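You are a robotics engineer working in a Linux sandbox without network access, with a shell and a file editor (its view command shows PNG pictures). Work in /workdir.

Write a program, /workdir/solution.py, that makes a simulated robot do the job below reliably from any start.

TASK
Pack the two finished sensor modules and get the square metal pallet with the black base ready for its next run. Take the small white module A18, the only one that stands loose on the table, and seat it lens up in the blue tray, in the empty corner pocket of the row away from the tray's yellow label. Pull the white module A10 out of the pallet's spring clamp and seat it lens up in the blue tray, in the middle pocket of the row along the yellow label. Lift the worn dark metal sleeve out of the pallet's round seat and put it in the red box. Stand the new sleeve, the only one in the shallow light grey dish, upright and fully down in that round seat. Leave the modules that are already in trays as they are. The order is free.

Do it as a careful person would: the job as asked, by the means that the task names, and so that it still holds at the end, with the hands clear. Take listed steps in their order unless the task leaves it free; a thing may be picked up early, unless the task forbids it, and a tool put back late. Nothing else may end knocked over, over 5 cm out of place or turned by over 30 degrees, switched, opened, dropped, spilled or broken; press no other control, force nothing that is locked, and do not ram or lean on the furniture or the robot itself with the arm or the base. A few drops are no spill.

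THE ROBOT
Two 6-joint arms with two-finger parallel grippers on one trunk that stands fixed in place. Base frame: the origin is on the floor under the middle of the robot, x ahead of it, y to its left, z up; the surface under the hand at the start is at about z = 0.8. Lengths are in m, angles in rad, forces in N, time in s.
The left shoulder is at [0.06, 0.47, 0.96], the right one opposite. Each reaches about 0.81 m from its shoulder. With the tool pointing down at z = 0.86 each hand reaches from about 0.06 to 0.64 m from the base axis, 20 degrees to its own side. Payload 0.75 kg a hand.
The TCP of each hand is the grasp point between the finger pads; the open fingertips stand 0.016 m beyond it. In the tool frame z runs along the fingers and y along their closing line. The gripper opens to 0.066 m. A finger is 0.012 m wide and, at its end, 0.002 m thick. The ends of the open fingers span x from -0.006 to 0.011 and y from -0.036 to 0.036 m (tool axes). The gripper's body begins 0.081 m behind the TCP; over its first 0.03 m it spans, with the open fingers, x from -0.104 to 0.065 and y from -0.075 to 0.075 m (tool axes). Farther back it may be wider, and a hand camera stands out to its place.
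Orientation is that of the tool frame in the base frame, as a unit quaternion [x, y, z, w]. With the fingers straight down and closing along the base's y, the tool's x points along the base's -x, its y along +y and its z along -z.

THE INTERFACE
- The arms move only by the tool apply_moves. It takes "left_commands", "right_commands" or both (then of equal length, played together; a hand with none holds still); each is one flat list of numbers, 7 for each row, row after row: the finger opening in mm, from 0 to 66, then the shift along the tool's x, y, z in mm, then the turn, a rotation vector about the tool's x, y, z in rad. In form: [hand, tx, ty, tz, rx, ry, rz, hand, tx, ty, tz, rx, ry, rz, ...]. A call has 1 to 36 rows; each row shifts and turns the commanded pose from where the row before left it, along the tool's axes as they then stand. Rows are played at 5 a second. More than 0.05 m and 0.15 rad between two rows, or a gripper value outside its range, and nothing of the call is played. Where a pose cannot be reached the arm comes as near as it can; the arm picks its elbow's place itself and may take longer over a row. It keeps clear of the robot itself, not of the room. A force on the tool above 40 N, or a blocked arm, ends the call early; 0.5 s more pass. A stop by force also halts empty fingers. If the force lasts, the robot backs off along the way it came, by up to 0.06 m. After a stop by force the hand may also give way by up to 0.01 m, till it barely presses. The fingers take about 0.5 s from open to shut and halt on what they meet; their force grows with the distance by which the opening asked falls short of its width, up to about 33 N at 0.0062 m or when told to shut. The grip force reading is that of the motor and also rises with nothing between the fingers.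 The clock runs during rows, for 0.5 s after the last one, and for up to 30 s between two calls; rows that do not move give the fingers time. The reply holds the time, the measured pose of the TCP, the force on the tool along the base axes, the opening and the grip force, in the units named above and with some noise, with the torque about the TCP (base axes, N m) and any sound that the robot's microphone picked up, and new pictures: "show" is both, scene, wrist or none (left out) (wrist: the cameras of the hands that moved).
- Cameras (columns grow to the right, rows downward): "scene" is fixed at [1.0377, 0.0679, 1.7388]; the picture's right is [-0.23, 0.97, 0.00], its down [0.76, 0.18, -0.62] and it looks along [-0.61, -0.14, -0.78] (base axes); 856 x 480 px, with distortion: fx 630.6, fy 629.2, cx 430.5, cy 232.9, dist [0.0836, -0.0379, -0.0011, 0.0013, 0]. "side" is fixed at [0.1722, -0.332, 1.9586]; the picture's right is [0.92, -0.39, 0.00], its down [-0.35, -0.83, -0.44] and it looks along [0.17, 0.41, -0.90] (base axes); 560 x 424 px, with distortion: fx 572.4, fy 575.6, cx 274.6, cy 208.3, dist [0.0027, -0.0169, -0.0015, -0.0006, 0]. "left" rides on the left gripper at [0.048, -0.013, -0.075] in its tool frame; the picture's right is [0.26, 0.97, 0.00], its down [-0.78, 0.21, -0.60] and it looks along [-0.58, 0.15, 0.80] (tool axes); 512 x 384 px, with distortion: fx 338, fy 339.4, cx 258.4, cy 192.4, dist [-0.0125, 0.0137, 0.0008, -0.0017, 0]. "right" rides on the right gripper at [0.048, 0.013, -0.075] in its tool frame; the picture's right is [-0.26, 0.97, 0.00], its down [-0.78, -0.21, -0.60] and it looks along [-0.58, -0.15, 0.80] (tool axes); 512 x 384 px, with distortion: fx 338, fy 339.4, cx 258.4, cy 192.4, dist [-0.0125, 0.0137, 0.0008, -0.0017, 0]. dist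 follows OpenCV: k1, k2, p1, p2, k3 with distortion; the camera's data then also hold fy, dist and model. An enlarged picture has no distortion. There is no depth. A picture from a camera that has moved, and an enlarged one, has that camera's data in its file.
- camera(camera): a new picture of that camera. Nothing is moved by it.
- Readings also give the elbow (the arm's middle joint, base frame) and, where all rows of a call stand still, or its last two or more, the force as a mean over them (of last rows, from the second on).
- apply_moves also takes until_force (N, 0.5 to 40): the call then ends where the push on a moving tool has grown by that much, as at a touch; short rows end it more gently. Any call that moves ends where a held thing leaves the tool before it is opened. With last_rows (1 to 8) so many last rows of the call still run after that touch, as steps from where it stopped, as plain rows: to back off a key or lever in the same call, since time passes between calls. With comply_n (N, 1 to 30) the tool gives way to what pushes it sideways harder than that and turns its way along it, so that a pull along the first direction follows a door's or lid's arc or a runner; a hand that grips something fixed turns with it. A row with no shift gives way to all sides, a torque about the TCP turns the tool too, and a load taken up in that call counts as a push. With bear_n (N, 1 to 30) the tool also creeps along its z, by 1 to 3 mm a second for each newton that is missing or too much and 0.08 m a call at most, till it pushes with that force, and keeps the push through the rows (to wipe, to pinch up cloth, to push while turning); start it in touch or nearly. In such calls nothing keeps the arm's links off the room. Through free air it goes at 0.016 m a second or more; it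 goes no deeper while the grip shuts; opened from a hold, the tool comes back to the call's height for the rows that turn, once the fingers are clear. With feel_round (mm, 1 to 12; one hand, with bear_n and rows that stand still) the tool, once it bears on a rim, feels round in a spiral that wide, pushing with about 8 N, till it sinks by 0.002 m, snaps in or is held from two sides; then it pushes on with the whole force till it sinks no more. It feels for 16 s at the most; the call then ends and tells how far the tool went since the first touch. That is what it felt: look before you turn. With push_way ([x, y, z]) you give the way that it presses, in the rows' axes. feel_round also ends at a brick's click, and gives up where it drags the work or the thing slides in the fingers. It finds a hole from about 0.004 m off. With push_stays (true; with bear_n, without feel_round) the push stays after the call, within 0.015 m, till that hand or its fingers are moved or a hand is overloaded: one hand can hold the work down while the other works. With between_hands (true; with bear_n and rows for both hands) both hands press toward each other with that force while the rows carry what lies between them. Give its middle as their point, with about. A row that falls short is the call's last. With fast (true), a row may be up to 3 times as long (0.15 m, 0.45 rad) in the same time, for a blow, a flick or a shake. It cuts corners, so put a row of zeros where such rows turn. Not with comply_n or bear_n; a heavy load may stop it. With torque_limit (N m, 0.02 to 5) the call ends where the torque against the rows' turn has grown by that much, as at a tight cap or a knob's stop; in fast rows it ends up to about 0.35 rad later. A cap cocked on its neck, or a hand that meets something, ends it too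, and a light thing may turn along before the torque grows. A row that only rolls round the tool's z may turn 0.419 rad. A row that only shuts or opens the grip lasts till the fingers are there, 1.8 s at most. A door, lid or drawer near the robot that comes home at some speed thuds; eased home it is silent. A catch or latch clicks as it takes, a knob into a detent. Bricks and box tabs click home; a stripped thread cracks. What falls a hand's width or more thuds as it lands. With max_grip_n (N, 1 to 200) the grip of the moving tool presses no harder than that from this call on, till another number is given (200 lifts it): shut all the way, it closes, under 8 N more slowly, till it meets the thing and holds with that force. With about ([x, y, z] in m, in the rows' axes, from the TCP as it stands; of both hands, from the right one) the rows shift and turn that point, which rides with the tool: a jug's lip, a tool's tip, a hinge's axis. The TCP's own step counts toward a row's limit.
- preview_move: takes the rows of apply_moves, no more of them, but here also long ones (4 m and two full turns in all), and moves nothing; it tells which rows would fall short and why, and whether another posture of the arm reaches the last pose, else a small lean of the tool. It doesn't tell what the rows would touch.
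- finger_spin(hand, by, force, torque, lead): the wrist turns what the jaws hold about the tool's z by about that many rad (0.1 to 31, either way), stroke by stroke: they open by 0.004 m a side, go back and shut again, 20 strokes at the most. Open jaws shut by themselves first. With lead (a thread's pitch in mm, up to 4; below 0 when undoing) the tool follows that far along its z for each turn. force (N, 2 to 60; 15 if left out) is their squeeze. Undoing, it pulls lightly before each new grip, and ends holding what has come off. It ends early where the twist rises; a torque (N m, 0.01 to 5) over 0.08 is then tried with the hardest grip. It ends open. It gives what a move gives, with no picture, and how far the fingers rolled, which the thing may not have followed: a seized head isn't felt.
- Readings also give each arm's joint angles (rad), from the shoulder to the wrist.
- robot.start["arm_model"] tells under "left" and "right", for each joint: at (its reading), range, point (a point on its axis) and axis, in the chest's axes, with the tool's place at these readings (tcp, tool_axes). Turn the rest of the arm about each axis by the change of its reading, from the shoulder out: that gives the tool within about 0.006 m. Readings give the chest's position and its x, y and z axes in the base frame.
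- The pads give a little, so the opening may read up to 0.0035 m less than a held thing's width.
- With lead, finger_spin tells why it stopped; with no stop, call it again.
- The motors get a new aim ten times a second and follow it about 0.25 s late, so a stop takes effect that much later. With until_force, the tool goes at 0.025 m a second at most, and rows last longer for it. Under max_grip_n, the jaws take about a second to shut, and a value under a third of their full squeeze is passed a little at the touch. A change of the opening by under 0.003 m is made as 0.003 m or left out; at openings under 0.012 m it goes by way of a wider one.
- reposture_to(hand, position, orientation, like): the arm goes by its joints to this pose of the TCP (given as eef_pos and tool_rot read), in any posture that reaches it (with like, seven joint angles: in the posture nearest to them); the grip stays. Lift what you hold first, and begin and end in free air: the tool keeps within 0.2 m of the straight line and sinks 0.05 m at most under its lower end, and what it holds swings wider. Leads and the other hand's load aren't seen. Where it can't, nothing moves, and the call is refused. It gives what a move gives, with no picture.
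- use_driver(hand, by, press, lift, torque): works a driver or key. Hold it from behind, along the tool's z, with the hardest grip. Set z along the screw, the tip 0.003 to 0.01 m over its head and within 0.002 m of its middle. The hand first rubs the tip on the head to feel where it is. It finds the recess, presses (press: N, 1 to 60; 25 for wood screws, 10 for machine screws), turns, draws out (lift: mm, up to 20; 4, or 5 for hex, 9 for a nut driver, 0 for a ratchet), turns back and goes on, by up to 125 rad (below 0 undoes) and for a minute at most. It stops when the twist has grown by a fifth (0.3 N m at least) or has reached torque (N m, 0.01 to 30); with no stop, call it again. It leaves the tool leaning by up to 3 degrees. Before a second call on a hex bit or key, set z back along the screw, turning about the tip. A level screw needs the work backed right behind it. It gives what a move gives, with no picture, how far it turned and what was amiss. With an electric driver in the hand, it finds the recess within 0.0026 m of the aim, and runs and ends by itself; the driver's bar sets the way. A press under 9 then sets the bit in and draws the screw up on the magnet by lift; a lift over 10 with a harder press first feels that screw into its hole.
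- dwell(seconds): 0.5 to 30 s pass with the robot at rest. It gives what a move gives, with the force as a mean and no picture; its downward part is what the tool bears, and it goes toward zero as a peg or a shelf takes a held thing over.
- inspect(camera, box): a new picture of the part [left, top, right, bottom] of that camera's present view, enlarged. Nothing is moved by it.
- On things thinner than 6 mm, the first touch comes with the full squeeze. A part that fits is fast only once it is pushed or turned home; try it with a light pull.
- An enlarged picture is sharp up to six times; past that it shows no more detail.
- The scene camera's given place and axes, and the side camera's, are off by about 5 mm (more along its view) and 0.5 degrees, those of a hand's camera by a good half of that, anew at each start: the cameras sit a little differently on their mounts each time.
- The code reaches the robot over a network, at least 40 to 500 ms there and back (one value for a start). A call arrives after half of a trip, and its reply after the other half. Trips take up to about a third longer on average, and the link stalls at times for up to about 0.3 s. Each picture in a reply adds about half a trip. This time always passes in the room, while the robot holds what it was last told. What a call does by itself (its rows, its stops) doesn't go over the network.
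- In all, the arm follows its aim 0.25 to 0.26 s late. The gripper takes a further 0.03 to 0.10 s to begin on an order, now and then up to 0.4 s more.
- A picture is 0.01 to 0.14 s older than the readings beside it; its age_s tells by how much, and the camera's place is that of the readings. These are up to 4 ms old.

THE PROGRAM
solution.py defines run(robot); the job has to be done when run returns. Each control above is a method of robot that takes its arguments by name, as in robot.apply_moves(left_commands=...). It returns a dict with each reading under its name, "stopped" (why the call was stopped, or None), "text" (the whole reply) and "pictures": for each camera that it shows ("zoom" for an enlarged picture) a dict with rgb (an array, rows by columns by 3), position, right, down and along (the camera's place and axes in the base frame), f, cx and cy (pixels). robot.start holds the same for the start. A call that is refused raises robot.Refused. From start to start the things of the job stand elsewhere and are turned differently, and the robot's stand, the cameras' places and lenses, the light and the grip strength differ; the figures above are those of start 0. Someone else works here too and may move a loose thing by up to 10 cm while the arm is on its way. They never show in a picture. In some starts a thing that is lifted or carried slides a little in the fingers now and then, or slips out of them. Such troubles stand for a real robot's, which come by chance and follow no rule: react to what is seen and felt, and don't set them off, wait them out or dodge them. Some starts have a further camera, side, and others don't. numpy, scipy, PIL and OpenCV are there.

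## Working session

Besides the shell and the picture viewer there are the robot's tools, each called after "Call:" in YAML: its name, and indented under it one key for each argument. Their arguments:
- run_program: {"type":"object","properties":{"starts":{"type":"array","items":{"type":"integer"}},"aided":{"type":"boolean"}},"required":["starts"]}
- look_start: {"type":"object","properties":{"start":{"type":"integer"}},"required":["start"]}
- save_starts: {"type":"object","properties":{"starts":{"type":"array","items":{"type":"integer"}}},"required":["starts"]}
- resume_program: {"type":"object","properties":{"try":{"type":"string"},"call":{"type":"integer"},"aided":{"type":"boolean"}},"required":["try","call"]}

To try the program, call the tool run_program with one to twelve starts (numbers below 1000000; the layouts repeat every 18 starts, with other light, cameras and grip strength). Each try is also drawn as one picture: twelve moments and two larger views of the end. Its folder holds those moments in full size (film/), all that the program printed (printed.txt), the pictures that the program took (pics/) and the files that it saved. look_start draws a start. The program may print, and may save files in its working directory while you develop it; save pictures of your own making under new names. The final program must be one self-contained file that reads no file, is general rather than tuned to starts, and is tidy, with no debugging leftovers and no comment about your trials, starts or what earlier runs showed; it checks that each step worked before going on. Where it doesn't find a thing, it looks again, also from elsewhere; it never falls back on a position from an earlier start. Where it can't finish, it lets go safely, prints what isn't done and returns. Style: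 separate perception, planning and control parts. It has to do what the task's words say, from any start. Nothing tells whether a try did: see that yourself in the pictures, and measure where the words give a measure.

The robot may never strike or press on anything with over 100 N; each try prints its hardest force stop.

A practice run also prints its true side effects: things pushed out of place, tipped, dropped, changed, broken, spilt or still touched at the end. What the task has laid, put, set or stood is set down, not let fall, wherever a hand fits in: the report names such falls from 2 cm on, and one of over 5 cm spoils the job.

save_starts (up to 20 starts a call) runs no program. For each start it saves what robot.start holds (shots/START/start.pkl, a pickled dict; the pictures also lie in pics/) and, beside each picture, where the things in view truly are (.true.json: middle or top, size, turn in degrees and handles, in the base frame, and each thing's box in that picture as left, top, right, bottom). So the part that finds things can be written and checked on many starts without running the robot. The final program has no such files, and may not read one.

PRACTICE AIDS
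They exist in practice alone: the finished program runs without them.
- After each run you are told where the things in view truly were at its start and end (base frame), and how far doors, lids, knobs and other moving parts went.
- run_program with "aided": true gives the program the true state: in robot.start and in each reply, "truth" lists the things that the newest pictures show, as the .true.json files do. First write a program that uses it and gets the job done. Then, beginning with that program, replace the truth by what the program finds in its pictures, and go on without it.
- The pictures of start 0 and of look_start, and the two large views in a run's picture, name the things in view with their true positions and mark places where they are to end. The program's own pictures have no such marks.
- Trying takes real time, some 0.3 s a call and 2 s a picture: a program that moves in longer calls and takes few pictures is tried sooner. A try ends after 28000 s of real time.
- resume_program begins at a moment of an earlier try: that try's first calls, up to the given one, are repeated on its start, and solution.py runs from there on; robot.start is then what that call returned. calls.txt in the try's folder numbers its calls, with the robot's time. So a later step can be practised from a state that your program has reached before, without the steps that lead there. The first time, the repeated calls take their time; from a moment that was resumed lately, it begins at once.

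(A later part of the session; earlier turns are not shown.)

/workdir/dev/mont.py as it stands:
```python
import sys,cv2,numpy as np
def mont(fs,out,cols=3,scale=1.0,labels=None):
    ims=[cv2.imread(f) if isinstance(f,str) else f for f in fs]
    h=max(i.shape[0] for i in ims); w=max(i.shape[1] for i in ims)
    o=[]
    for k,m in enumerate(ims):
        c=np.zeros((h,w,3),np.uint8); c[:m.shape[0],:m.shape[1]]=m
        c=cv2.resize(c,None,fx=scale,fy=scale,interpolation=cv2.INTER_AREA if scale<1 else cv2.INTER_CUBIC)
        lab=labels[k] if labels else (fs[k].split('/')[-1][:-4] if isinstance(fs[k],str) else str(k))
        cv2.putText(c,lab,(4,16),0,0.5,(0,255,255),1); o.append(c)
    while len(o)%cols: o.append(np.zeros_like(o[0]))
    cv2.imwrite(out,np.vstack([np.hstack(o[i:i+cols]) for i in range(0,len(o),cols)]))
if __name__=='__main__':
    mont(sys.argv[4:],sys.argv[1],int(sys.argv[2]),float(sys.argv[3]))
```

```bash
cd /workdir && cat src/p4_perception.py dev/lib.py dev/ba.py
```

```text
# ======================================================================== perception

class View:
    """A picture with its camera. Other bodies that stand in the way go into `screens`."""

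    def __init__(self, picture):
        self.rgb = np.asarray(picture["rgb"])
        axes = np.array([picture["right"], picture["down"], picture["along"]], float).T
        u, _, vt = np.linalg.svd(axes)
        self.pose = pose(picture["position"], u @ vt)
        self.focal = np.array([picture["f"], picture.get("fy", picture["f"])], float)
        self.centre = np.array([picture["cx"], picture["cy"]], float) - 0.5
        self.lens = np.array(picture.get("dist", np.zeros(5)), float)
        self.size = np.array(self.rgb.shape[1::-1])
        self.tones = np.log(self.rgb.astype(np.float32) + 20)
        self.screens = []
        self._slopes = {}

    def project(self, points):
        """Pixels of points, and their depths."""
        local = (np.asarray(points, float) - self.pose[:3, 3]) @ self.pose[:3, :3]
        depth = local[..., 2]
        x, y = np.clip(np.moveaxis(local[..., :2], -1, 0) / np.maximum(depth, 1e-4), -1.2, 1.2)
        k1, k2, p1, p2, k3 = self.lens
        r2 = x * x + y * y
        radial = 1 + r2 * (k1 + r2 * (k2 + r2 * k3))
        bent = np.stack([x * radial + 2 * p1 * x * y + p2 * (r2 + 2 * x * x),
                         y * radial + 2 * p2 * x * y + p1 * (r2 + 2 * y * y)], axis=-1)
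        return bent * self.focal + self.centre, depth

    def on_level(self, pixels, z):
        """Where the lines of sight through these pixels meet the level z."""
        matrix = np.array([[self.focal[0], 0, self.centre[0]], [0, self.focal[1], self.centre[1]], [0, 0, 1]])
        flat = cv2.undistortPoints(np.asarray(pixels, float).reshape(-1, 1, 2), matrix, self.lens)[:, 0]
        rays = np.c_[flat, np.ones(len(flat))] @ self.pose[:3, :3].T
        eye = self.pose[:3, 3]
        return eye + rays * ((z - eye[2]) / np.minimum(rays[:, 2], -0.05))[:, None]

    def inside(self, pixels, margin=2):
        return ((pixels >= margin) & (pixels <= self.size - 1 - margin)).all(axis=-1)

    def screened(self, points):
        hidden = np.zeros(len(points), bool)
        for solid in self.screens:
            hidden |= solid.hides(self.pose[:3, 3], points, 0.4 * MM)
        return hidden

    def slopes(self, blur):
        """Steps of the tones along the columns and the rows, for edges of this width."""
        if blur not in self._slopes:
            soft = cv2.GaussianBlur(self.tones, (0, 0), blur)
            gain = 2.5 * math.hypot(blur, 1.0) / 8
            self._slopes[blur] = (cv2.Sobel(soft, cv2.CV_32F, 1, 0) * gain,
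                                  cv2.Sobel(soft, cv2.CV_32F, 0, 1) * gain)
        return self._slopes[blur]


def sample(image, pixels):
    """The image's values at pixels of any array shape."""
    flat = pixels.reshape(-1, 2).astype(np.float32)
    padded = np.vstack([flat, np.zeros((-len(flat) % 512, 2), np.float32)]).reshape(-1, 512, 2)
    values = cv2.remap(image, padded, None, cv2.INTER_LINEAR, borderMode=cv2.BORDER_CONSTANT)
    return values.reshape(padded.shape[0] * 512, -1)[:len(flat)].reshape(pixels.shape[:-1] + (-1,))


class Outline:
    """The edge points of a shape that a view shows, with the shape at a given pose."""

    def __init__(self, view, shape, T, most=None, clipped=True):
        eye = apply(inverse(T), view.pose[:3, 3])
        rows = shape.edges_from(eye)
        sight = unit(eye - rows[:, :3])
        keep = np.abs((sight * rows[:, 3:6]).sum(axis=1)) < 0.93
        keep &= (sight * rows[:, 6:9]).sum(axis=1) * rows[:, 12] >= 0.08 * np.abs(rows[:, 12])
        pixels, depth = view.project(apply(T, rows[:, :3]))
        keep &= (depth > 0.02) & view.inside(pixels, 3 if clipped else -60)
        rows, sight = rows[keep], sight[keep]
        hidden = view.screened(apply(T, rows[:, :3])) if clipped else np.zeros(len(rows), bool)
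        for solid in shape.solids:
            hidden |= solid.hides(eye, rows[:, :3] + 0.3 * MM * sight, -0.15 * MM)
        rows = rows[~hidden]
        if most and len(rows) > most:
            rows = rows[np.linspace(0, len(rows) - 1, most).astype(int)]
        self.view, self.rows, self.tones = view, rows, rows[:, 9:12]
        self.place(T)

    def __len__(self):
        return len(self.rows)

    def place(self, T):
        self.points = apply(T, self.rows[:, :3])
        self.pixels, self.depth = self.view.project(self.points)
        along, outward = (self.view.project(apply(T, self.rows[:, :3] + 1e-4 * self.rows[:, k:k + 3]))[0]
                          - self.pixels for k in (3, 6))
        normals = unit(along[:, ::-1] * (1, -1))
        self.normals = normals * np.where((normals * outward).sum(axis=1) < 0, -1, 1)[:, None]

    def steps(self, pixels, blur):
        """Step of the tones across each edge point (points, trials, 2), and how large it is along."""
        gx, gy = (sample(image, pixels) for image in self.view.slopes(blur))
        nx, ny = self.normals.T[:, :, None, None].astype(np.float32)
        across, along = gx * nx + gy * ny, gx * ny - gy * nx
        signed = -(across * self.tones[:, None].astype(np.float32)).sum(axis=2)
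        across = np.where(self.tones.any(axis=1)[:, None], signed, np.linalg.norm(across, axis=2))
        return across, np.linalg.norm(along, axis=2)

    def likeness(self, pixels, blur):
        """From about -1 to 1: how well the picture shows each edge point at each trial pixel."""
        across, along = self.steps(pixels, blur)
        return (across - along) / (np.abs(across) + along + 0.15)

    def matches(self, reach, blur=0.8):
        """For each point, how far out along its normal the picture's edge lies, and a weight."""
        offsets = np.arange(-math.ceil(2.5 * reach) - 1, math.ceil(2.5 * reach) + 1.01, 0.5)
        across, along = self.steps(self.pixels[:, None] + offsets[:, None] * self.normals[:, None], blur)
        before, here, after = across[:, :-2], across[:, 1:-1], across[:, 2:]
        peak = (here > before) & (here >= after) & (here > 0.04)
        found = offsets[1:-1] + 0.25 * (after - before) / np.maximum(2 * here - before - after, 1e-6)
        clear = np.clip((here - along[:, 1:-1]) / (np.abs(here) + 0.15), 0, 1)
        weight = np.where(peak, clear ** 2 * np.exp(-0.5 * np.minimum((found / reach) ** 2, 60)), 0)
        total = weight.sum(axis=1)
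        return (weight * np.where(peak, found, 0)).sum(axis=1) / (total + 1e-9), total / (total + 0.15)

    def gradients(self, T):
        """How each point moves along its normal, in pixels, with a small motion of the shape."""
        view = self.view
        local = apply(inverse(view.pose), self.points)
        pull = self.normals * view.focal / local[:, 2:]
        pull = np.c_[pull, -(pull * local[:, :2]).sum(axis=1) / local[:, 2]]
        pull = pull @ view.pose[:3, :3].T @ T[:3, :3]
        return np.c_[pull, np.cross(self.rows[:, :3], pull)]


class Fit:
    """A pose with its covariance, and how well the edges of the shape are seen there."""

    def __init__(self, T, covariance, score=0.0, count=0):
        self.pose, self.covariance, self.score, self.count = T, covariance, score, count


def refine(view, shape, prior, start=None, reach=4.0):
    """Pulls the shape's edges onto the picture's, weighed against the prior."""
    T = prior.pose if start is None else start
    belief = np.linalg.inv(prior.covariance)
    information = belief
    for width in np.geomspace(reach, 0.9, 4):
        outline = Outline(view, shape, T, most=700)
        if len(outline) < 12:
            return Fit(prior.pose, prior.covariance)
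        noise = np.hypot(1.2, 0.4 * MM * view.focal[0] / outline.depth)
        for _ in range(3):
            offsets, weights = outline.matches(width)
            J = outline.gradients(T)
            weighted = J.T * (weights / noise ** 2)
            information = belief + weighted @ J
            T = T @ twist(np.linalg.solve(information, weighted @ offsets - belief @ difference(prior.pose, T)))
            outline.place(T)
    score = outline.likeness(outline.pixels[:, None], 1.0).mean()
    return Fit(T, np.linalg.inv(information), float(score), len(outline))


def best_shifts(view, shape, T, reach, blur, count=1):
    """Slides the shape's outline over the picture; the best (likeness, pose) pairs."""
    outline = Outline(view, shape, T, most=160)
    if len(outline) < 12:
        return []
    line = np.arange(-math.ceil(reach / blur), math.ceil(reach / blur) + 1) * blur
    shifts = np.stack(np.meshgrid(line, line), axis=-1)
    scores = outline.likeness(outline.pixels[:, None] + shifts.reshape(1, -1, 2), blur).mean(axis=0)
    scores = scores.reshape(shifts.shape[:2])
    peaks = np.argwhere(scores >= cv2.dilate(scores, np.ones((3, 3))))
    peaks = peaks[np.argsort(-scores[tuple(peaks.T)])[:count]]
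    scale = outline.depth.mean() / view.focal
    return [(scores[i, j], shifted(T, view.pose[:3, :2] @ (shifts[i, j] * scale))) for i, j in peaks]
import glob,pickle,sys,json,os
sys.path.insert(0,'/workdir/dev')
exec(''.join(open(f).read() for f in sorted(glob.glob('/workdir/src/p*.py'))))
np.set_printoptions(precision=3,suppress=True,linewidth=170)
from mont import mont
def pics(run):
    L=pickle.load(open(f'/workdir/runs/{run}/log.pkl','rb')); o={}
    for e in L:
        if e['kind']=='pic':
            for k,c in e['rep']['pictures'].items():
                o[f"{e['side']}_{e['tag']}{'_z' if k=='zoom' else ''}"]=dict(c,state=e.get('state'),side=e['side'])
    return o
def draw(view,items,s=1,crop=None):
    im=cv2.resize(view.rgb[...,::-1].copy(),None,fx=s,fy=s,interpolation=cv2.INTER_CUBIC)
    for shape,T in items:
        o=Outline(view,shape,T)
        if not len(o): continue
        off,w=o.matches(1.0)
        for p,k in zip(o.pixels,w):
            cv2.circle(im,tuple(np.round(((p+.5)*s-.5)*8).astype(int)),5,(0,255,0) if k>0.4 else (0,0,255),-1,cv2.LINE_AA,3)
    return im
def things(start):
    t=json.load(open(f'/workdir/shots/{start}/pics/000_scene.true.json'))['things']
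    d={k:np.array(t[i].get('centre',t[i].get('top'))) for i,k in enumerate(['A18','pk18','A10','pk10','worn','box','new','seat'])}
    o=dict(A18=standing(*d['A18'][:2],t[0]['yaw']*DEG),box=standing(*d['box'][:2],t[5]['yaw']*DEG),
      pallet=standing(d['seat'][0]-.021,d['seat'][1]-.012),tray=standing(d['pk10'][0]+.027,d['pk10'][1]),
      A10=standing(*d['A10'][:2],-90*DEG,.859),A17=standing(d['pk10'][0]+.054,d['pk10'][1]+.054,-90*DEG,.805),
      worn=standing(*d['worn'][:2],0,.847),new=standing(*d['new'][:2],0,.804),dish=standing(*d['new'][:2],-86*DEG))
    return o
def tri(views,pix,origin):
    A=np.zeros((3,3));b=np.zeros(3);rs=[]
    for v,p in zip(views,pix):
        e=v.pose[:3,3]; r=unit(v.on_level([p],0.5)[0]-e); M=np.eye(3)-np.outer(r,r); A+=M;b+=M@e; rs.append((M,e))
    X=np.linalg.solve(A,b)
    return (X-origin)*1000,max(np.linalg.norm(M@(X-e)) for M,e in rs)*1000
from lib import *
from scipy.spatial import cKDTree
from types import SimpleNamespace as NS
class Fixed(Shape):
    counts={}
    def _count(s,length):
        key=(s.name,s.k); s.k+=1
        if s.record: Fixed.counts[key]=Shape._count(s,length)
        return Fixed.counts[key]
def make(fn,par,record=False):
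    def new(spacing):
        s=Fixed(spacing); s.name=fn.__name__; s.k=0; s.record=record; return s
    s=fn(NS(**par),new); s._count=lambda l:8; return s
def locate(view,shape,T,reach=40,blur=2.5,rolls=(0,),cov=None,count=3):
    c=[]
    for r in rolls: c+=best_shifts(view,shape,T@twist([0,0,0,0,0,r*DEG]),reach,blur,count)
    c.sort(key=lambda x:-x[0])
    cov=spread(0.02,4*DEG) if cov is None else cov
    fits=[refine(view,shape,Fit(T1,cov),reach=2*blur) for s,T1 in c[:count*2]]
    return max(fits,key=lambda f:f.score) if fits else Fit(T,cov)
def bundle(fn,par,obs,fixed=(),widths=(3,3,2,2,1.5,1.2,1,1),sp=1.5):
    """obs: list of [view,T,Tprior,cov]"""
    names=[k for k in par if k not in fixed]; p0=dict(par); par=dict(par); n=len(names)
    for w in widths:
        cache={}
        H=np.eye(n+6*len(obs))*0; g=np.zeros(len(H)); res=[]
        H[:n,:n]+=np.eye(n)/sp**2; g[:n]-=np.array([par[k]-p0[k] for k in names])/sp**2
        for i,(v,T,Tp,cov) in enumerate(obs):
            ex=getattr(v,'extra',{}); key=str(ex)
            if key not in cache: cache[key]=(make(fn,{**par,**ex},True),[make(fn,{**par,**ex,k:par[k]+0.01}) for k in names])
            sh,sh2=cache[key]
            o=Outline(v,sh,T); eye=apply(inverse(T),v.pose[:3,3]); rows=sh.edges_from(eye)
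            idx=cKDTree(rows[:,:9]).query(o.rows[:,:9])[1]
            off,wt=o.matches(w); Jp=o.gradients(T)
            Jm=np.array([((s.edges_from(eye)[idx,:3]-rows[idx,:3])/0.01*Jp[:,:3]).sum(1) for s in sh2]).T
            J=np.zeros((len(off),len(H))); J[:,:n]=Jm; J[:,n+6*i:n+6*i+6]=Jp
            W=wt/1.2**2; H+=(J.T*W)@J; g+=(J.T*W)@off
            B=np.linalg.inv(cov); sl=slice(n+6*i,n+6*i+6); H[sl,sl]+=B; g[sl]-=B@difference(Tp,T)
            res.append(wt.mean())
        d=np.linalg.solve(H,g)
        for j,k in enumerate(names): par[k]+=d[j]
        for i,o in enumerate(obs): o[1]=o[1]@twist(d[n+6*i:n+6*i+6])
    sd=np.sqrt(np.diag(np.linalg.inv(H)))[:n]
    print('match',np.round(res,2))
    print(', '.join('%s=%.2f%s'%(k,par[k],'?' if sd[j]>0.25 else '') for j,k in enumerate(names)))
    return par
def fingers_rough(pic):
    st=pic['state']; s=pic['side']
    if st is None: return []
    T=pose(st[s+'_eef_pos'],Rotation.from_quat(st[s+'_tool_rot']).as_matrix()); h=st[s+'_opening']*500
    return [Solid(np.array([(x,sg*(h+y),z) for x,y,z in [(-9,-3,19),(9,-3,19),(-9,5,19),(9,5,19),(-22,-3,-60),(22,-3,-60),(-22,40,-60),(22,40,-60)]])*MM).moved(T) for sg in (1,-1)]
def getview(pic):
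    v=View(pic); v.screens=fingers_rough(pic); return v
```

```bash
cd /workdir && cat dev/m4.py dev/m5.py dev/base.py
```

```text
from ba import *
def add(s,o,T):
    r=o.rows.copy(); r[:,:3]=apply(T,r[:,:3]); r[:,3:6]=r[:,3:6]@T[:3,:3].T; r[:,6:9]=r[:,6:9]@T[:3,:3].T
    s.rows=np.vstack([s.rows,r]); s.solids+=[x.moved(T) for x in o.solids]
    s.barrels+=[(apply(T,c)*(1,1,0),r,(z[0]+T[2,3]*1000,z[1]+T[2,3]*1000),t) for c,r,z,t in o.barrels]
def module(p,new,s=None):
    s=s or new(1.0)
    s.solids.append(Solid.box((-17,17),(-11,11),(0,p.pz)))
    s.rectangle((-p.px,p.px),(-p.py,p.py),p.pb,GREEN,below=True,sides='xXY')
    s.block((-15.8,15.8),(-9.6,9.6),(p.pz,p.hz-.5),top=None,foot=None,upright=False)
    s.rectangle((-p.hx,p.hx),(-p.hy,p.hy),p.pz,-DEEP_GREEN,trim=2,below=True)
    s.rectangle((-p.tx,p.tx),(-p.ty,p.ty),p.hz,BRIGHT,trim=2,only=FAR); s.rectangle((-p.tx+.3,p.tx-.3),(-p.ty+.3,p.ty-.3),p.hn,BRIGHT,trim=2,only=NEAR)
    s.rectangle((p.cx0,p.cx1),(p.cy0,p.cy1),p.cz,DEEP_GREEN)
    s.rectangle((p.kx0,p.kx1),(p.ky0,p.ky1),p.kz,-GREEN)
    s.circle(p.lx,0,p.b0,p.br0,DARK,NEAR); s.circle(p.lx,0,p.b2,p.br0,DARK,FAR)
    s.circle(p.lx,0,p.b1,p.br1,DARK,NEAR)
    s.solids.append(Solid.round(p.lx,0,8.2,(11,14.5),7.4))
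    s.barrel(p.lx,0,p.lr,(19,26),DARK)
    s.circle(p.lx,0,p.lz,p.tr,ANY,FAR)
    s.circle(p.lx,0,p.lz2,p.gr,DARK)
    s.rectangle((12.5,p.nx1),(p.ny0,p.ny1),p.nz,DARK,sides='XyY')
    s.solids.append(Solid.box((p.lx+4,13.5),(.5,5),(p.hz+2,25)))
    return s
mpar=dict(px=17,py=11,pb=0.3,pz=2.2,hx=16.3,hy=10.3,tx=16.3,ty=10.1,hz=11.4,hn=11.4,b2=14.5,cx0=-15.5,cx1=-5.6,cy0=-9.2,cy1=-.6,cz=12.3,kx0=-14.3,kx1=-9.9,ky0=-7.5,ky1=-3.2,kz=13.1,lx=3.4,b0=12.5,br0=8.3,b1=16.5,br1=7.4,lr=4.9,lz=27,lz2=27,tr=4.7,gr=3.8,nx1=16.3,ny0=-1.2,ny1=7,nz=12.8)
def tray(p,new):
    s=new(2.5)
    s.block((-59.5,59.5),(-84.5,84.5),(0,4),top=None,foot=None,upright=False)
    s.rectangle((-p.X,p.X),(-p.Y+4,p.Y-4),p.fz,BLUE,sides='xX',only=FAR)
    s.rectangle((-p.X,p.X),(-p.Y,p.Y),p.z0,BLUE,below=True)
    for sg in (1,-1):
        ys=sorted((sg*p.wi,sg*p.Y))
        s.block((-p.X,p.X),ys,(5,p.wz),top=None,foot=None,upright=False)
        s.line((-p.X,sg*p.Y,p.wz),(p.X,sg*p.Y,p.wz),sg*EY,BLUE,2,FAR)
        s.line((-p.X,sg*p.wi,p.wz),(p.X,sg*p.wi,p.wz),-sg*EY,BRIGHT,2,NEAR)
    s.rectangle((p.l0,p.l1),(-p.ly,p.ly),p.lab,YELLOW)
    for cx in (-27,27):
        for cy in (-54,0,54):
            for sg in (1,-1):
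                for xs,ys,sides in ((sorted((cx+sg*p.ai,cx+sg*p.ao)),(cy-p.al,cy+p.al),'xX'),((cx-p.bl,cx+p.bl),sorted((cy+sg*p.bi,cy+sg*p.bo)),'yY')):
                    s.solids.append(Solid.box(xs,ys,(5,8)))
                    s.rectangle(xs,ys,p.rz,BRIGHT,only=FAR);s.rectangle(xs,ys,p.rn,BRIGHT,only=NEAR)
                    s.rectangle(xs,ys,p.rf,DARK,below=True,sides=sides)
    m=new(1.0); m.k=1000; add(s,module(p,None,m),standing(.027+p.ax*MM,.054+p.ay*MM,-90*DEG,.005))
    return s
tpar=dict(X=59.8,Y=84.8,fz=4.7,z0=.3,wi=82,wz=13.7,l0=-57,l1=-48,ly=23,ai=12.7,ao=15.3,al=12,bi=18.7,bo=21.3,bl=9,rz=8.7,rf=5.1,lab=5.3,rn=8.7,ax=0,ay=0)
def pallet(p,new):
    s=new(2.5)
    s.solids.append(Solid.box((-80,80),(-80,80),(18,44)));s.solids.append(Solid.box((p.x0,p.x1),(-p.Y,p.Y),(44,47)))
    s.rectangle((p.x0,p.x1),(-p.Y,p.Y),47,ANY,sides='XyY')
    s.line((p.x0,-78,p.z9),(p.x0,78,p.z9))
    s.circle(p.h1x,p.h1y,47,p.h1r,DARK); s.circle(p.h2x,p.h2y,47,p.h1r,DARK); s.circle(p.h3x,p.h2y,47,p.h3r,DARK)
    s.block((p.fx1-2,p.lx1),(p.ly0,p.ly1),(p.lz0,p.lzz),foot=None,upright=False)
    s.block((p.ax0,p.ax1),(p.ay0,p.ay1),(47,p.az))
    s.block((p.fx0,p.fx1),(p.ay1,p.fy1),(47,p.fz))
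    s.block((p.ax0,p.kx),(p.ay1,p.fy1),(47,p.fz),upright=False)
    s.block((p.ax0,p.bx1),(p.fy1,p.by1),(47,p.bz))
    s.block((p.g0,p.g1),(p.gy0,p.gy1),(47,p.gz),top=None,foot=BRIGHT,upright=False,trim=2)
    s.rectangle((p.g0,p.g2),(p.gy0,p.gy1),p.gz,BRIGHT,2);s.rectangle((p.g3,p.g1),(p.gy0,p.gy1),p.gz,BRIGHT,2)
    s.circle(p.sx,p.sy0,p.az,p.sr,DARK);s.circle(p.sx,p.sy1,p.bz,p.sr,DARK)
    s.circle(21,12,p.rz,p.ro);s.circle(21,12,47,p.ro); s.circle(21,12,p.rz,p.ri,DARK); s.solids.append(Solid.round(21,12,p.ro,(47,p.rz)))
    s.barrel(21+p.wx,12+p.wy,p.wr,(52,p.wz-1.5),DARK); s.circle(21+p.wx,12+p.wy,p.wz,p.wt); s.circle(21+p.wx,12+p.wy,p.wz,p.wi,DARK)
    m=new(1.0); m.k=1000; add(s,module(p,None,m),standing(p.mx*MM,p.my*MM,-90*DEG,p.mz*MM))
    return s
ppar=dict(x0=-79,x1=79,Y=78.5,z9=47,h1x=60,h1y=59,h1r=5.5,h2x=13,h2y=-59.5,h3x=32.5,h3r=2.5,lx1=31.7,ly0=-52,ly1=-43.4,lz0=48,lzz=54.5,ax0=-54.5,ax1=-17,ay0=-64.5,ay1=-42.5,az=69.5,fx0=-18.8,fx1=-11,fy1=39,fz=69.5,kx=-51.3,bx1=-19,by1=77,bz=62,g0=-17,g1=11.5,g2=-6,g3=0,gy0=52,gy1=74.5,gz=64.5,sx=-36.5,sy0=-54.5,sy1=54.5,sr=4,rz=50.5,ro=12,ri=8.5,wx=0,wy=0,wr=7.2,wz=70,wt=6.7,wi=5.8,mx=-30,my=-4,mz=59)
def collect(sh,which,key):
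    obs=[];names=[]
    for st in (12,9,14,5):
        P=pics(f'004_start{st}'); th=things(st)
        for k,pic in P.items():
            if not k.endswith('_z') or not any(w in k for w in which): continue
            T=th[key]; v=getview(pic)
            if key=='tray': v.screens.append(Solid.box((-80,80),(-80,80),(0,48)).moved(th['pallet']))
            f=locate(v,sh,T,reach=130 if ('A17' in k or 'seat' in k) else 80,blur=3.5 if ('A17' in k or 'seat' in k) else 2.5,rolls=(-5,-2.5,0,2.5) if pic['state'] else (0,),cov=spread(0.008,3*DEG if pic['state'] else .6*DEG))
            print(st,k,round(f.score,2),f.count,(difference(T,f.pose)*[1e3,1e3,1e3,57.3,57.3,57.3]).round(1))
            if f.score>0.1: obs.append([v,f.pose,T,spread(0.015,(4 if pic['state'] else .6)*DEG)]); names.append(f'{st}{k}')
    return obs,names
if __name__=='__main__':
    if sys.argv[1]=='tray':
        par={**mpar,**tpar}; obs,names=collect(make(tray,par,True),('tray','A17'),'tray')
        par=bundle(tray,par,obs,fixed=('px','lz2'),sp=.7); sh=make(tray,par,True); sel=['12right_tray45_z','12right_A17_45_z','12right_tray180_z','12right_A17_135_z']
        pickle.dump(par,open('tray.pkl','wb'))
    else:
        tp=pickle.load(open('tray.pkl','rb')); par={**{k:tp[k] for k in mpar},**ppar}; obs,names=collect(make(pallet,par,True),('pal','nest','seat'),'pallet')
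        par=bundle(pallet,par,obs,fixed=tuple(mpar),sp=1); sh=make(pallet,par,True); sel=['12left_pal-40_z','12left_nest0_z','12left_pal-120_z','12left_seat0_z']
    sel=[names.index(n) for n in sel]
    mont([draw(obs[i][0],[(sh,obs[i][1])],1.4) for i in sel],'../v/a.png',2,1,[names[i] for i in sel])
from ba import *
def fing(p,new):
    s=new(1.2)
    for sg in (1,-1):
        P=lambda x,t,z:(x,sg*(p.h+p.g+t),z)
        a,b,c,d=P(-6,p.t0,16),P(p.x1,p.t0,16),P(p.x1,p.t1,16),P(-6,p.t1,16)
        z=-20
        e,f,g,h=P(p.e,p.te,z),P(p.f,p.te,z),P(p.gx,p.gt,z),P(p.e,p.gt,z)
        s.solids.append(Solid(np.array([a,b,c,d,e,f,g,h])*MM))
        s.line(a,b,-sg*EY,DARK,1,0); s.line(a,e,unit([-1,-sg,0]),DARK,1); s.line(c,g,unit([1,sg,1]),DARK,1); s.line(b,c,EZ,DARK,.3)
    return s
par=dict(g=0,t0=0,x1=6,t1=2,e=-14,te=0,f=24,gx=24,gt=14)
def toolpose(st,s): return pose(st[s+'_eef_pos'],Rotation.from_quat(st[s+'_tool_rot']).as_matrix())
obs=[];names=[]
L=[]
for st in (12,1):
    for k,pic in pics(f'005_start{st}').items():
        if '_f' in k and not k.endswith('f0') and not k.endswith('12'): L.append((f'{st}{k}',pic,pic['state'],pic['side']))
for i in range(18):
    s=pickle.load(open(f'../shots/{i}/start.pkl','rb'))
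    for side in ('left','right'): L.append((f's{i}{side}',s['pictures'][side],s,side))
for n,pic,st,side in L:
    v=View(pic); T=toolpose(st,side); v.pose=inverse(T)@v.pose; v.extra=dict(h=st[side+'_opening']*500); v.side=side
    sh=make(fing,{**par,**v.extra},True)
    C=adjoint(v.pose); cov=C@spread([.003,.003,.004],.3*DEG)@C.T
    f=locate(v,sh,np.eye(4),reach=30,blur=2.5,cov=cov)
    obs.append([v,f.pose,np.eye(4),cov]); names.append(n)
par=bundle(fing,par,obs,fixed=('t0','f'),sp=4,widths=(8,6,4,3,2,1.5,1,1))
for n,o in zip(names,obs):
    if n[0]!='s' or int(n[1:-4].rstrip('r'))<3: print(n,round(o[0].extra['h']*2,1),(difference(np.eye(4),o[1])*[1e3,1e3,1e3,57.3,57.3,57.3]).round(1))
for side in ('left','right'):
    D=np.array([difference(np.eye(4),o[1])*[1e3,1e3,1e3,57.3,57.3,57.3] for n,o in zip(names,obs) if n[0]=='s' and side in n]); print(side,D.mean(0),D.std(0))
    C=np.array([np.r_[o[0].pose[:3,3]*1000,rotvec(o[0].pose[:3,:3])] for n,o in zip(names,obs) if n[0]=='s' and side in n]); print(C.mean(0).round(4).tolist(),C.std(0))
sel=[names.index(n) for n in ('12left_f66','12left_f22','1right_f36')]
mont([draw(obs[i][0],[(make(fing,{**par,**obs[i][0].extra},True),obs[i][1])],1) for i in sel],'../v/a.png',3,1,[names[i] for i in sel])
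import numpy as np, pickle, math, time
from scipy.spatial.transform import Rotation as Rot
np.set_printoptions(precision=4,suppress=True,linewidth=170)
DOWN=np.diag([-1.,1,-1])
def Rx(a): return Rot.from_rotvec([a,0,0]).as_matrix()
def Ry(a): return Rot.from_rotvec([0,a,0]).as_matrix()
def Rz(a): return Rot.from_rotvec([0,0,a]).as_matrix()
SH={'left':np.array([0.06,0.47,0.96]),'right':np.array([0.06,-0.47,0.96])}
LO=np.array([-3.05,-1.815,0.035,-3.05,-1.83,-3.05]);HI=np.array([3.05,1.22,3.1,3.05,2.199,3.05])
def fk(side,q):
    R=Rz(q[0])@Ry(q[1]); e=SH[side]+R@[0.05955,0,0.3]
    R=R@Ry(q[2]); w=e+R@[0,0,0.3]
    R=R@Rz(q[3])@Ry(q[4])@Rz(q[5])
    return w+R@[0,0,0.1998],R
def ik(side,p,R):
    w=p-R@[0,0,0.1998]-SH[side]; q0=math.atan2(w[1],w[0]); r=math.hypot(w[0],w[1]); L=math.hypot(0.05955,0.3); b=math.atan2(0.05955,0.3)
    c=(w@w-L*L-0.09)/(2*L*0.3)
    if c>math.cos(0.04): return None
    g=math.acos(c)
    if g+b<0.035: return None
    q1=math.atan2(r,w[2])-math.atan2(0.3*math.sin(g),L+0.3*math.cos(g))-b; q2=g+b
    M=(Rz(q0)@Ry(q1+q2)).T@R
    q=np.array([q0,q1,q2,math.atan2(M[1,2],M[0,2]),math.acos(M[2,2]),math.atan2(M[2,1],-M[2,0])])
    return q
def jq(side,rep):
    q=np.array(rep[side+'_joint angles'])[[0,1,3,4,5,6]]
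    return q*([-1,1,1,-1,1,-1] if side=='left' else 1)
LOG=[]
class Arm:
    def __init__(s,robot,side):
        s.r=robot; s.side=side; s.last=robot.start
        s.p=np.array(robot.start[side+'_eef_pos'],float); s.R=Rot.from_quat(robot.start[side+'_tool_rot']).as_matrix(); s.open=66
    def meas(s):
        return np.array(s.last[s.side+'_eef_pos']),Rot.from_quat(s.last[s.side+'_tool_rot']).as_matrix()
    def go(s,p,R=None,open=None,step=0.03,hold=1,tag='',**kw):
        R=s.R if R is None else R
        if open is not None: s.open=open
        p=np.array(p,float)
        q=ik(s.side,p,R)
        if q is None or (q<LO).any() or (q>HI).any(): print('unreachable',p,q); return None
        rv=Rot.from_matrix(s.R.T@R).as_rotvec()
        n=max(1,math.ceil(np.linalg.norm(p-s.p)/step),math.ceil(np.linalg.norm(rv)/0.13))
        rows=[];Rc=s.R.copy()
        for i in range(n):
            rows+= [s.open]+list(Rc.T@(p-s.p)/n*1000)+list(rv/n)
            Rc=Rc@Rot.from_rotvec(rv/n).as_matrix()
        rows+=[s.open,0,0,0,0,0,0]*hold
        s.last=s.r.apply_moves(**{s.side+'_commands':[float(x) for x in rows]},**kw)
        s.p=p; s.R=R
        LOG.append(dict(kind='move',side=s.side,p=p,R=R,q=q,rep=s.last,tag=tag))
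        extra=[l for l in s.last['text'].split('\n') if not l.startswith(('time','left','right','chest'))]
        if extra or s.last['stopped']: print(extra,s.last['stopped'])
        return s.last
    def snap(s,tag='',box=None):
        r=s.r.camera(camera=s.side) if box is None else s.r.inspect(camera=s.side,box=box)
        LOG.append(dict(kind='pic',side=s.side,rep=r,tag=tag,state=s.last)); return r
def proj(c,P):
    d=np.asarray(P)-c['position']; z=d@c['along']
    return np.array([c['cx']+c['f']*(d@c['right'])/z,c['cy']+c['f']*(d@c['down'])/z])
def zoom_at(robot,cam,P,zoom,tag=''):
    c=robot.start['pictures'][cam]; u=proj(c,P); h,w=c['rgb'].shape[:2]
    x0=int(np.clip(u[0]-w/zoom/2,0,w-w/zoom));y0=int(np.clip(u[1]-h/zoom/2,0,h-h/zoom))
    r=robot.inspect(camera=cam,box=[x0,y0,x0+int(w/zoom),y0+int(h/zoom)])
    LOG.append(dict(kind='pic',side=cam,rep=r,tag=tag)); return r
def truth(robot):
    t=robot.start['truth']
    return {k:np.array(t[i].get('centre',t[i].get('top'))) for i,k in enumerate(['A18','pk18','A10','pk10','worn','box','new','seat'])}
def save(): pickle.dump(LOG,open('log.pkl','wb'))
CAMP={'left':np.array([0.048,-0.013,-0.075]),'right':np.array([0.048,0.013,-0.075])}
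def camaxes(robot,side):
    c=robot.start['pictures'][side]; R=Rot.from_quat(robot.start[side+'_tool_rot']).as_matrix()
    return R.T@np.array([c['right'],c['down'],c['along']]).T
def view(a,P,R,D,zoom,tag,v=100,zmin=0.92):
    C=camaxes(a.r,a.side); ray=np.array([0,(v-192)/338,1]); ray/=np.linalg.norm(ray)
    p=P-R@(CAMP[a.side]+D*C@ray)
    if p[2]<zmin: print('low',tag,p); return
    if a.go(p,R,tag=tag,hold=2) is None: return
    c=a.snap(tag)['pictures'][a.side]
    u=proj(c,P); w,h=512/zoom,384/zoom
    x0=int(np.clip(u[0]-w/2,0,512-w));y0=int(np.clip(u[1]-h/2,0,384-h))
    a.snap(tag,[x0,y0,x0+int(w),y0+int(h)])
```

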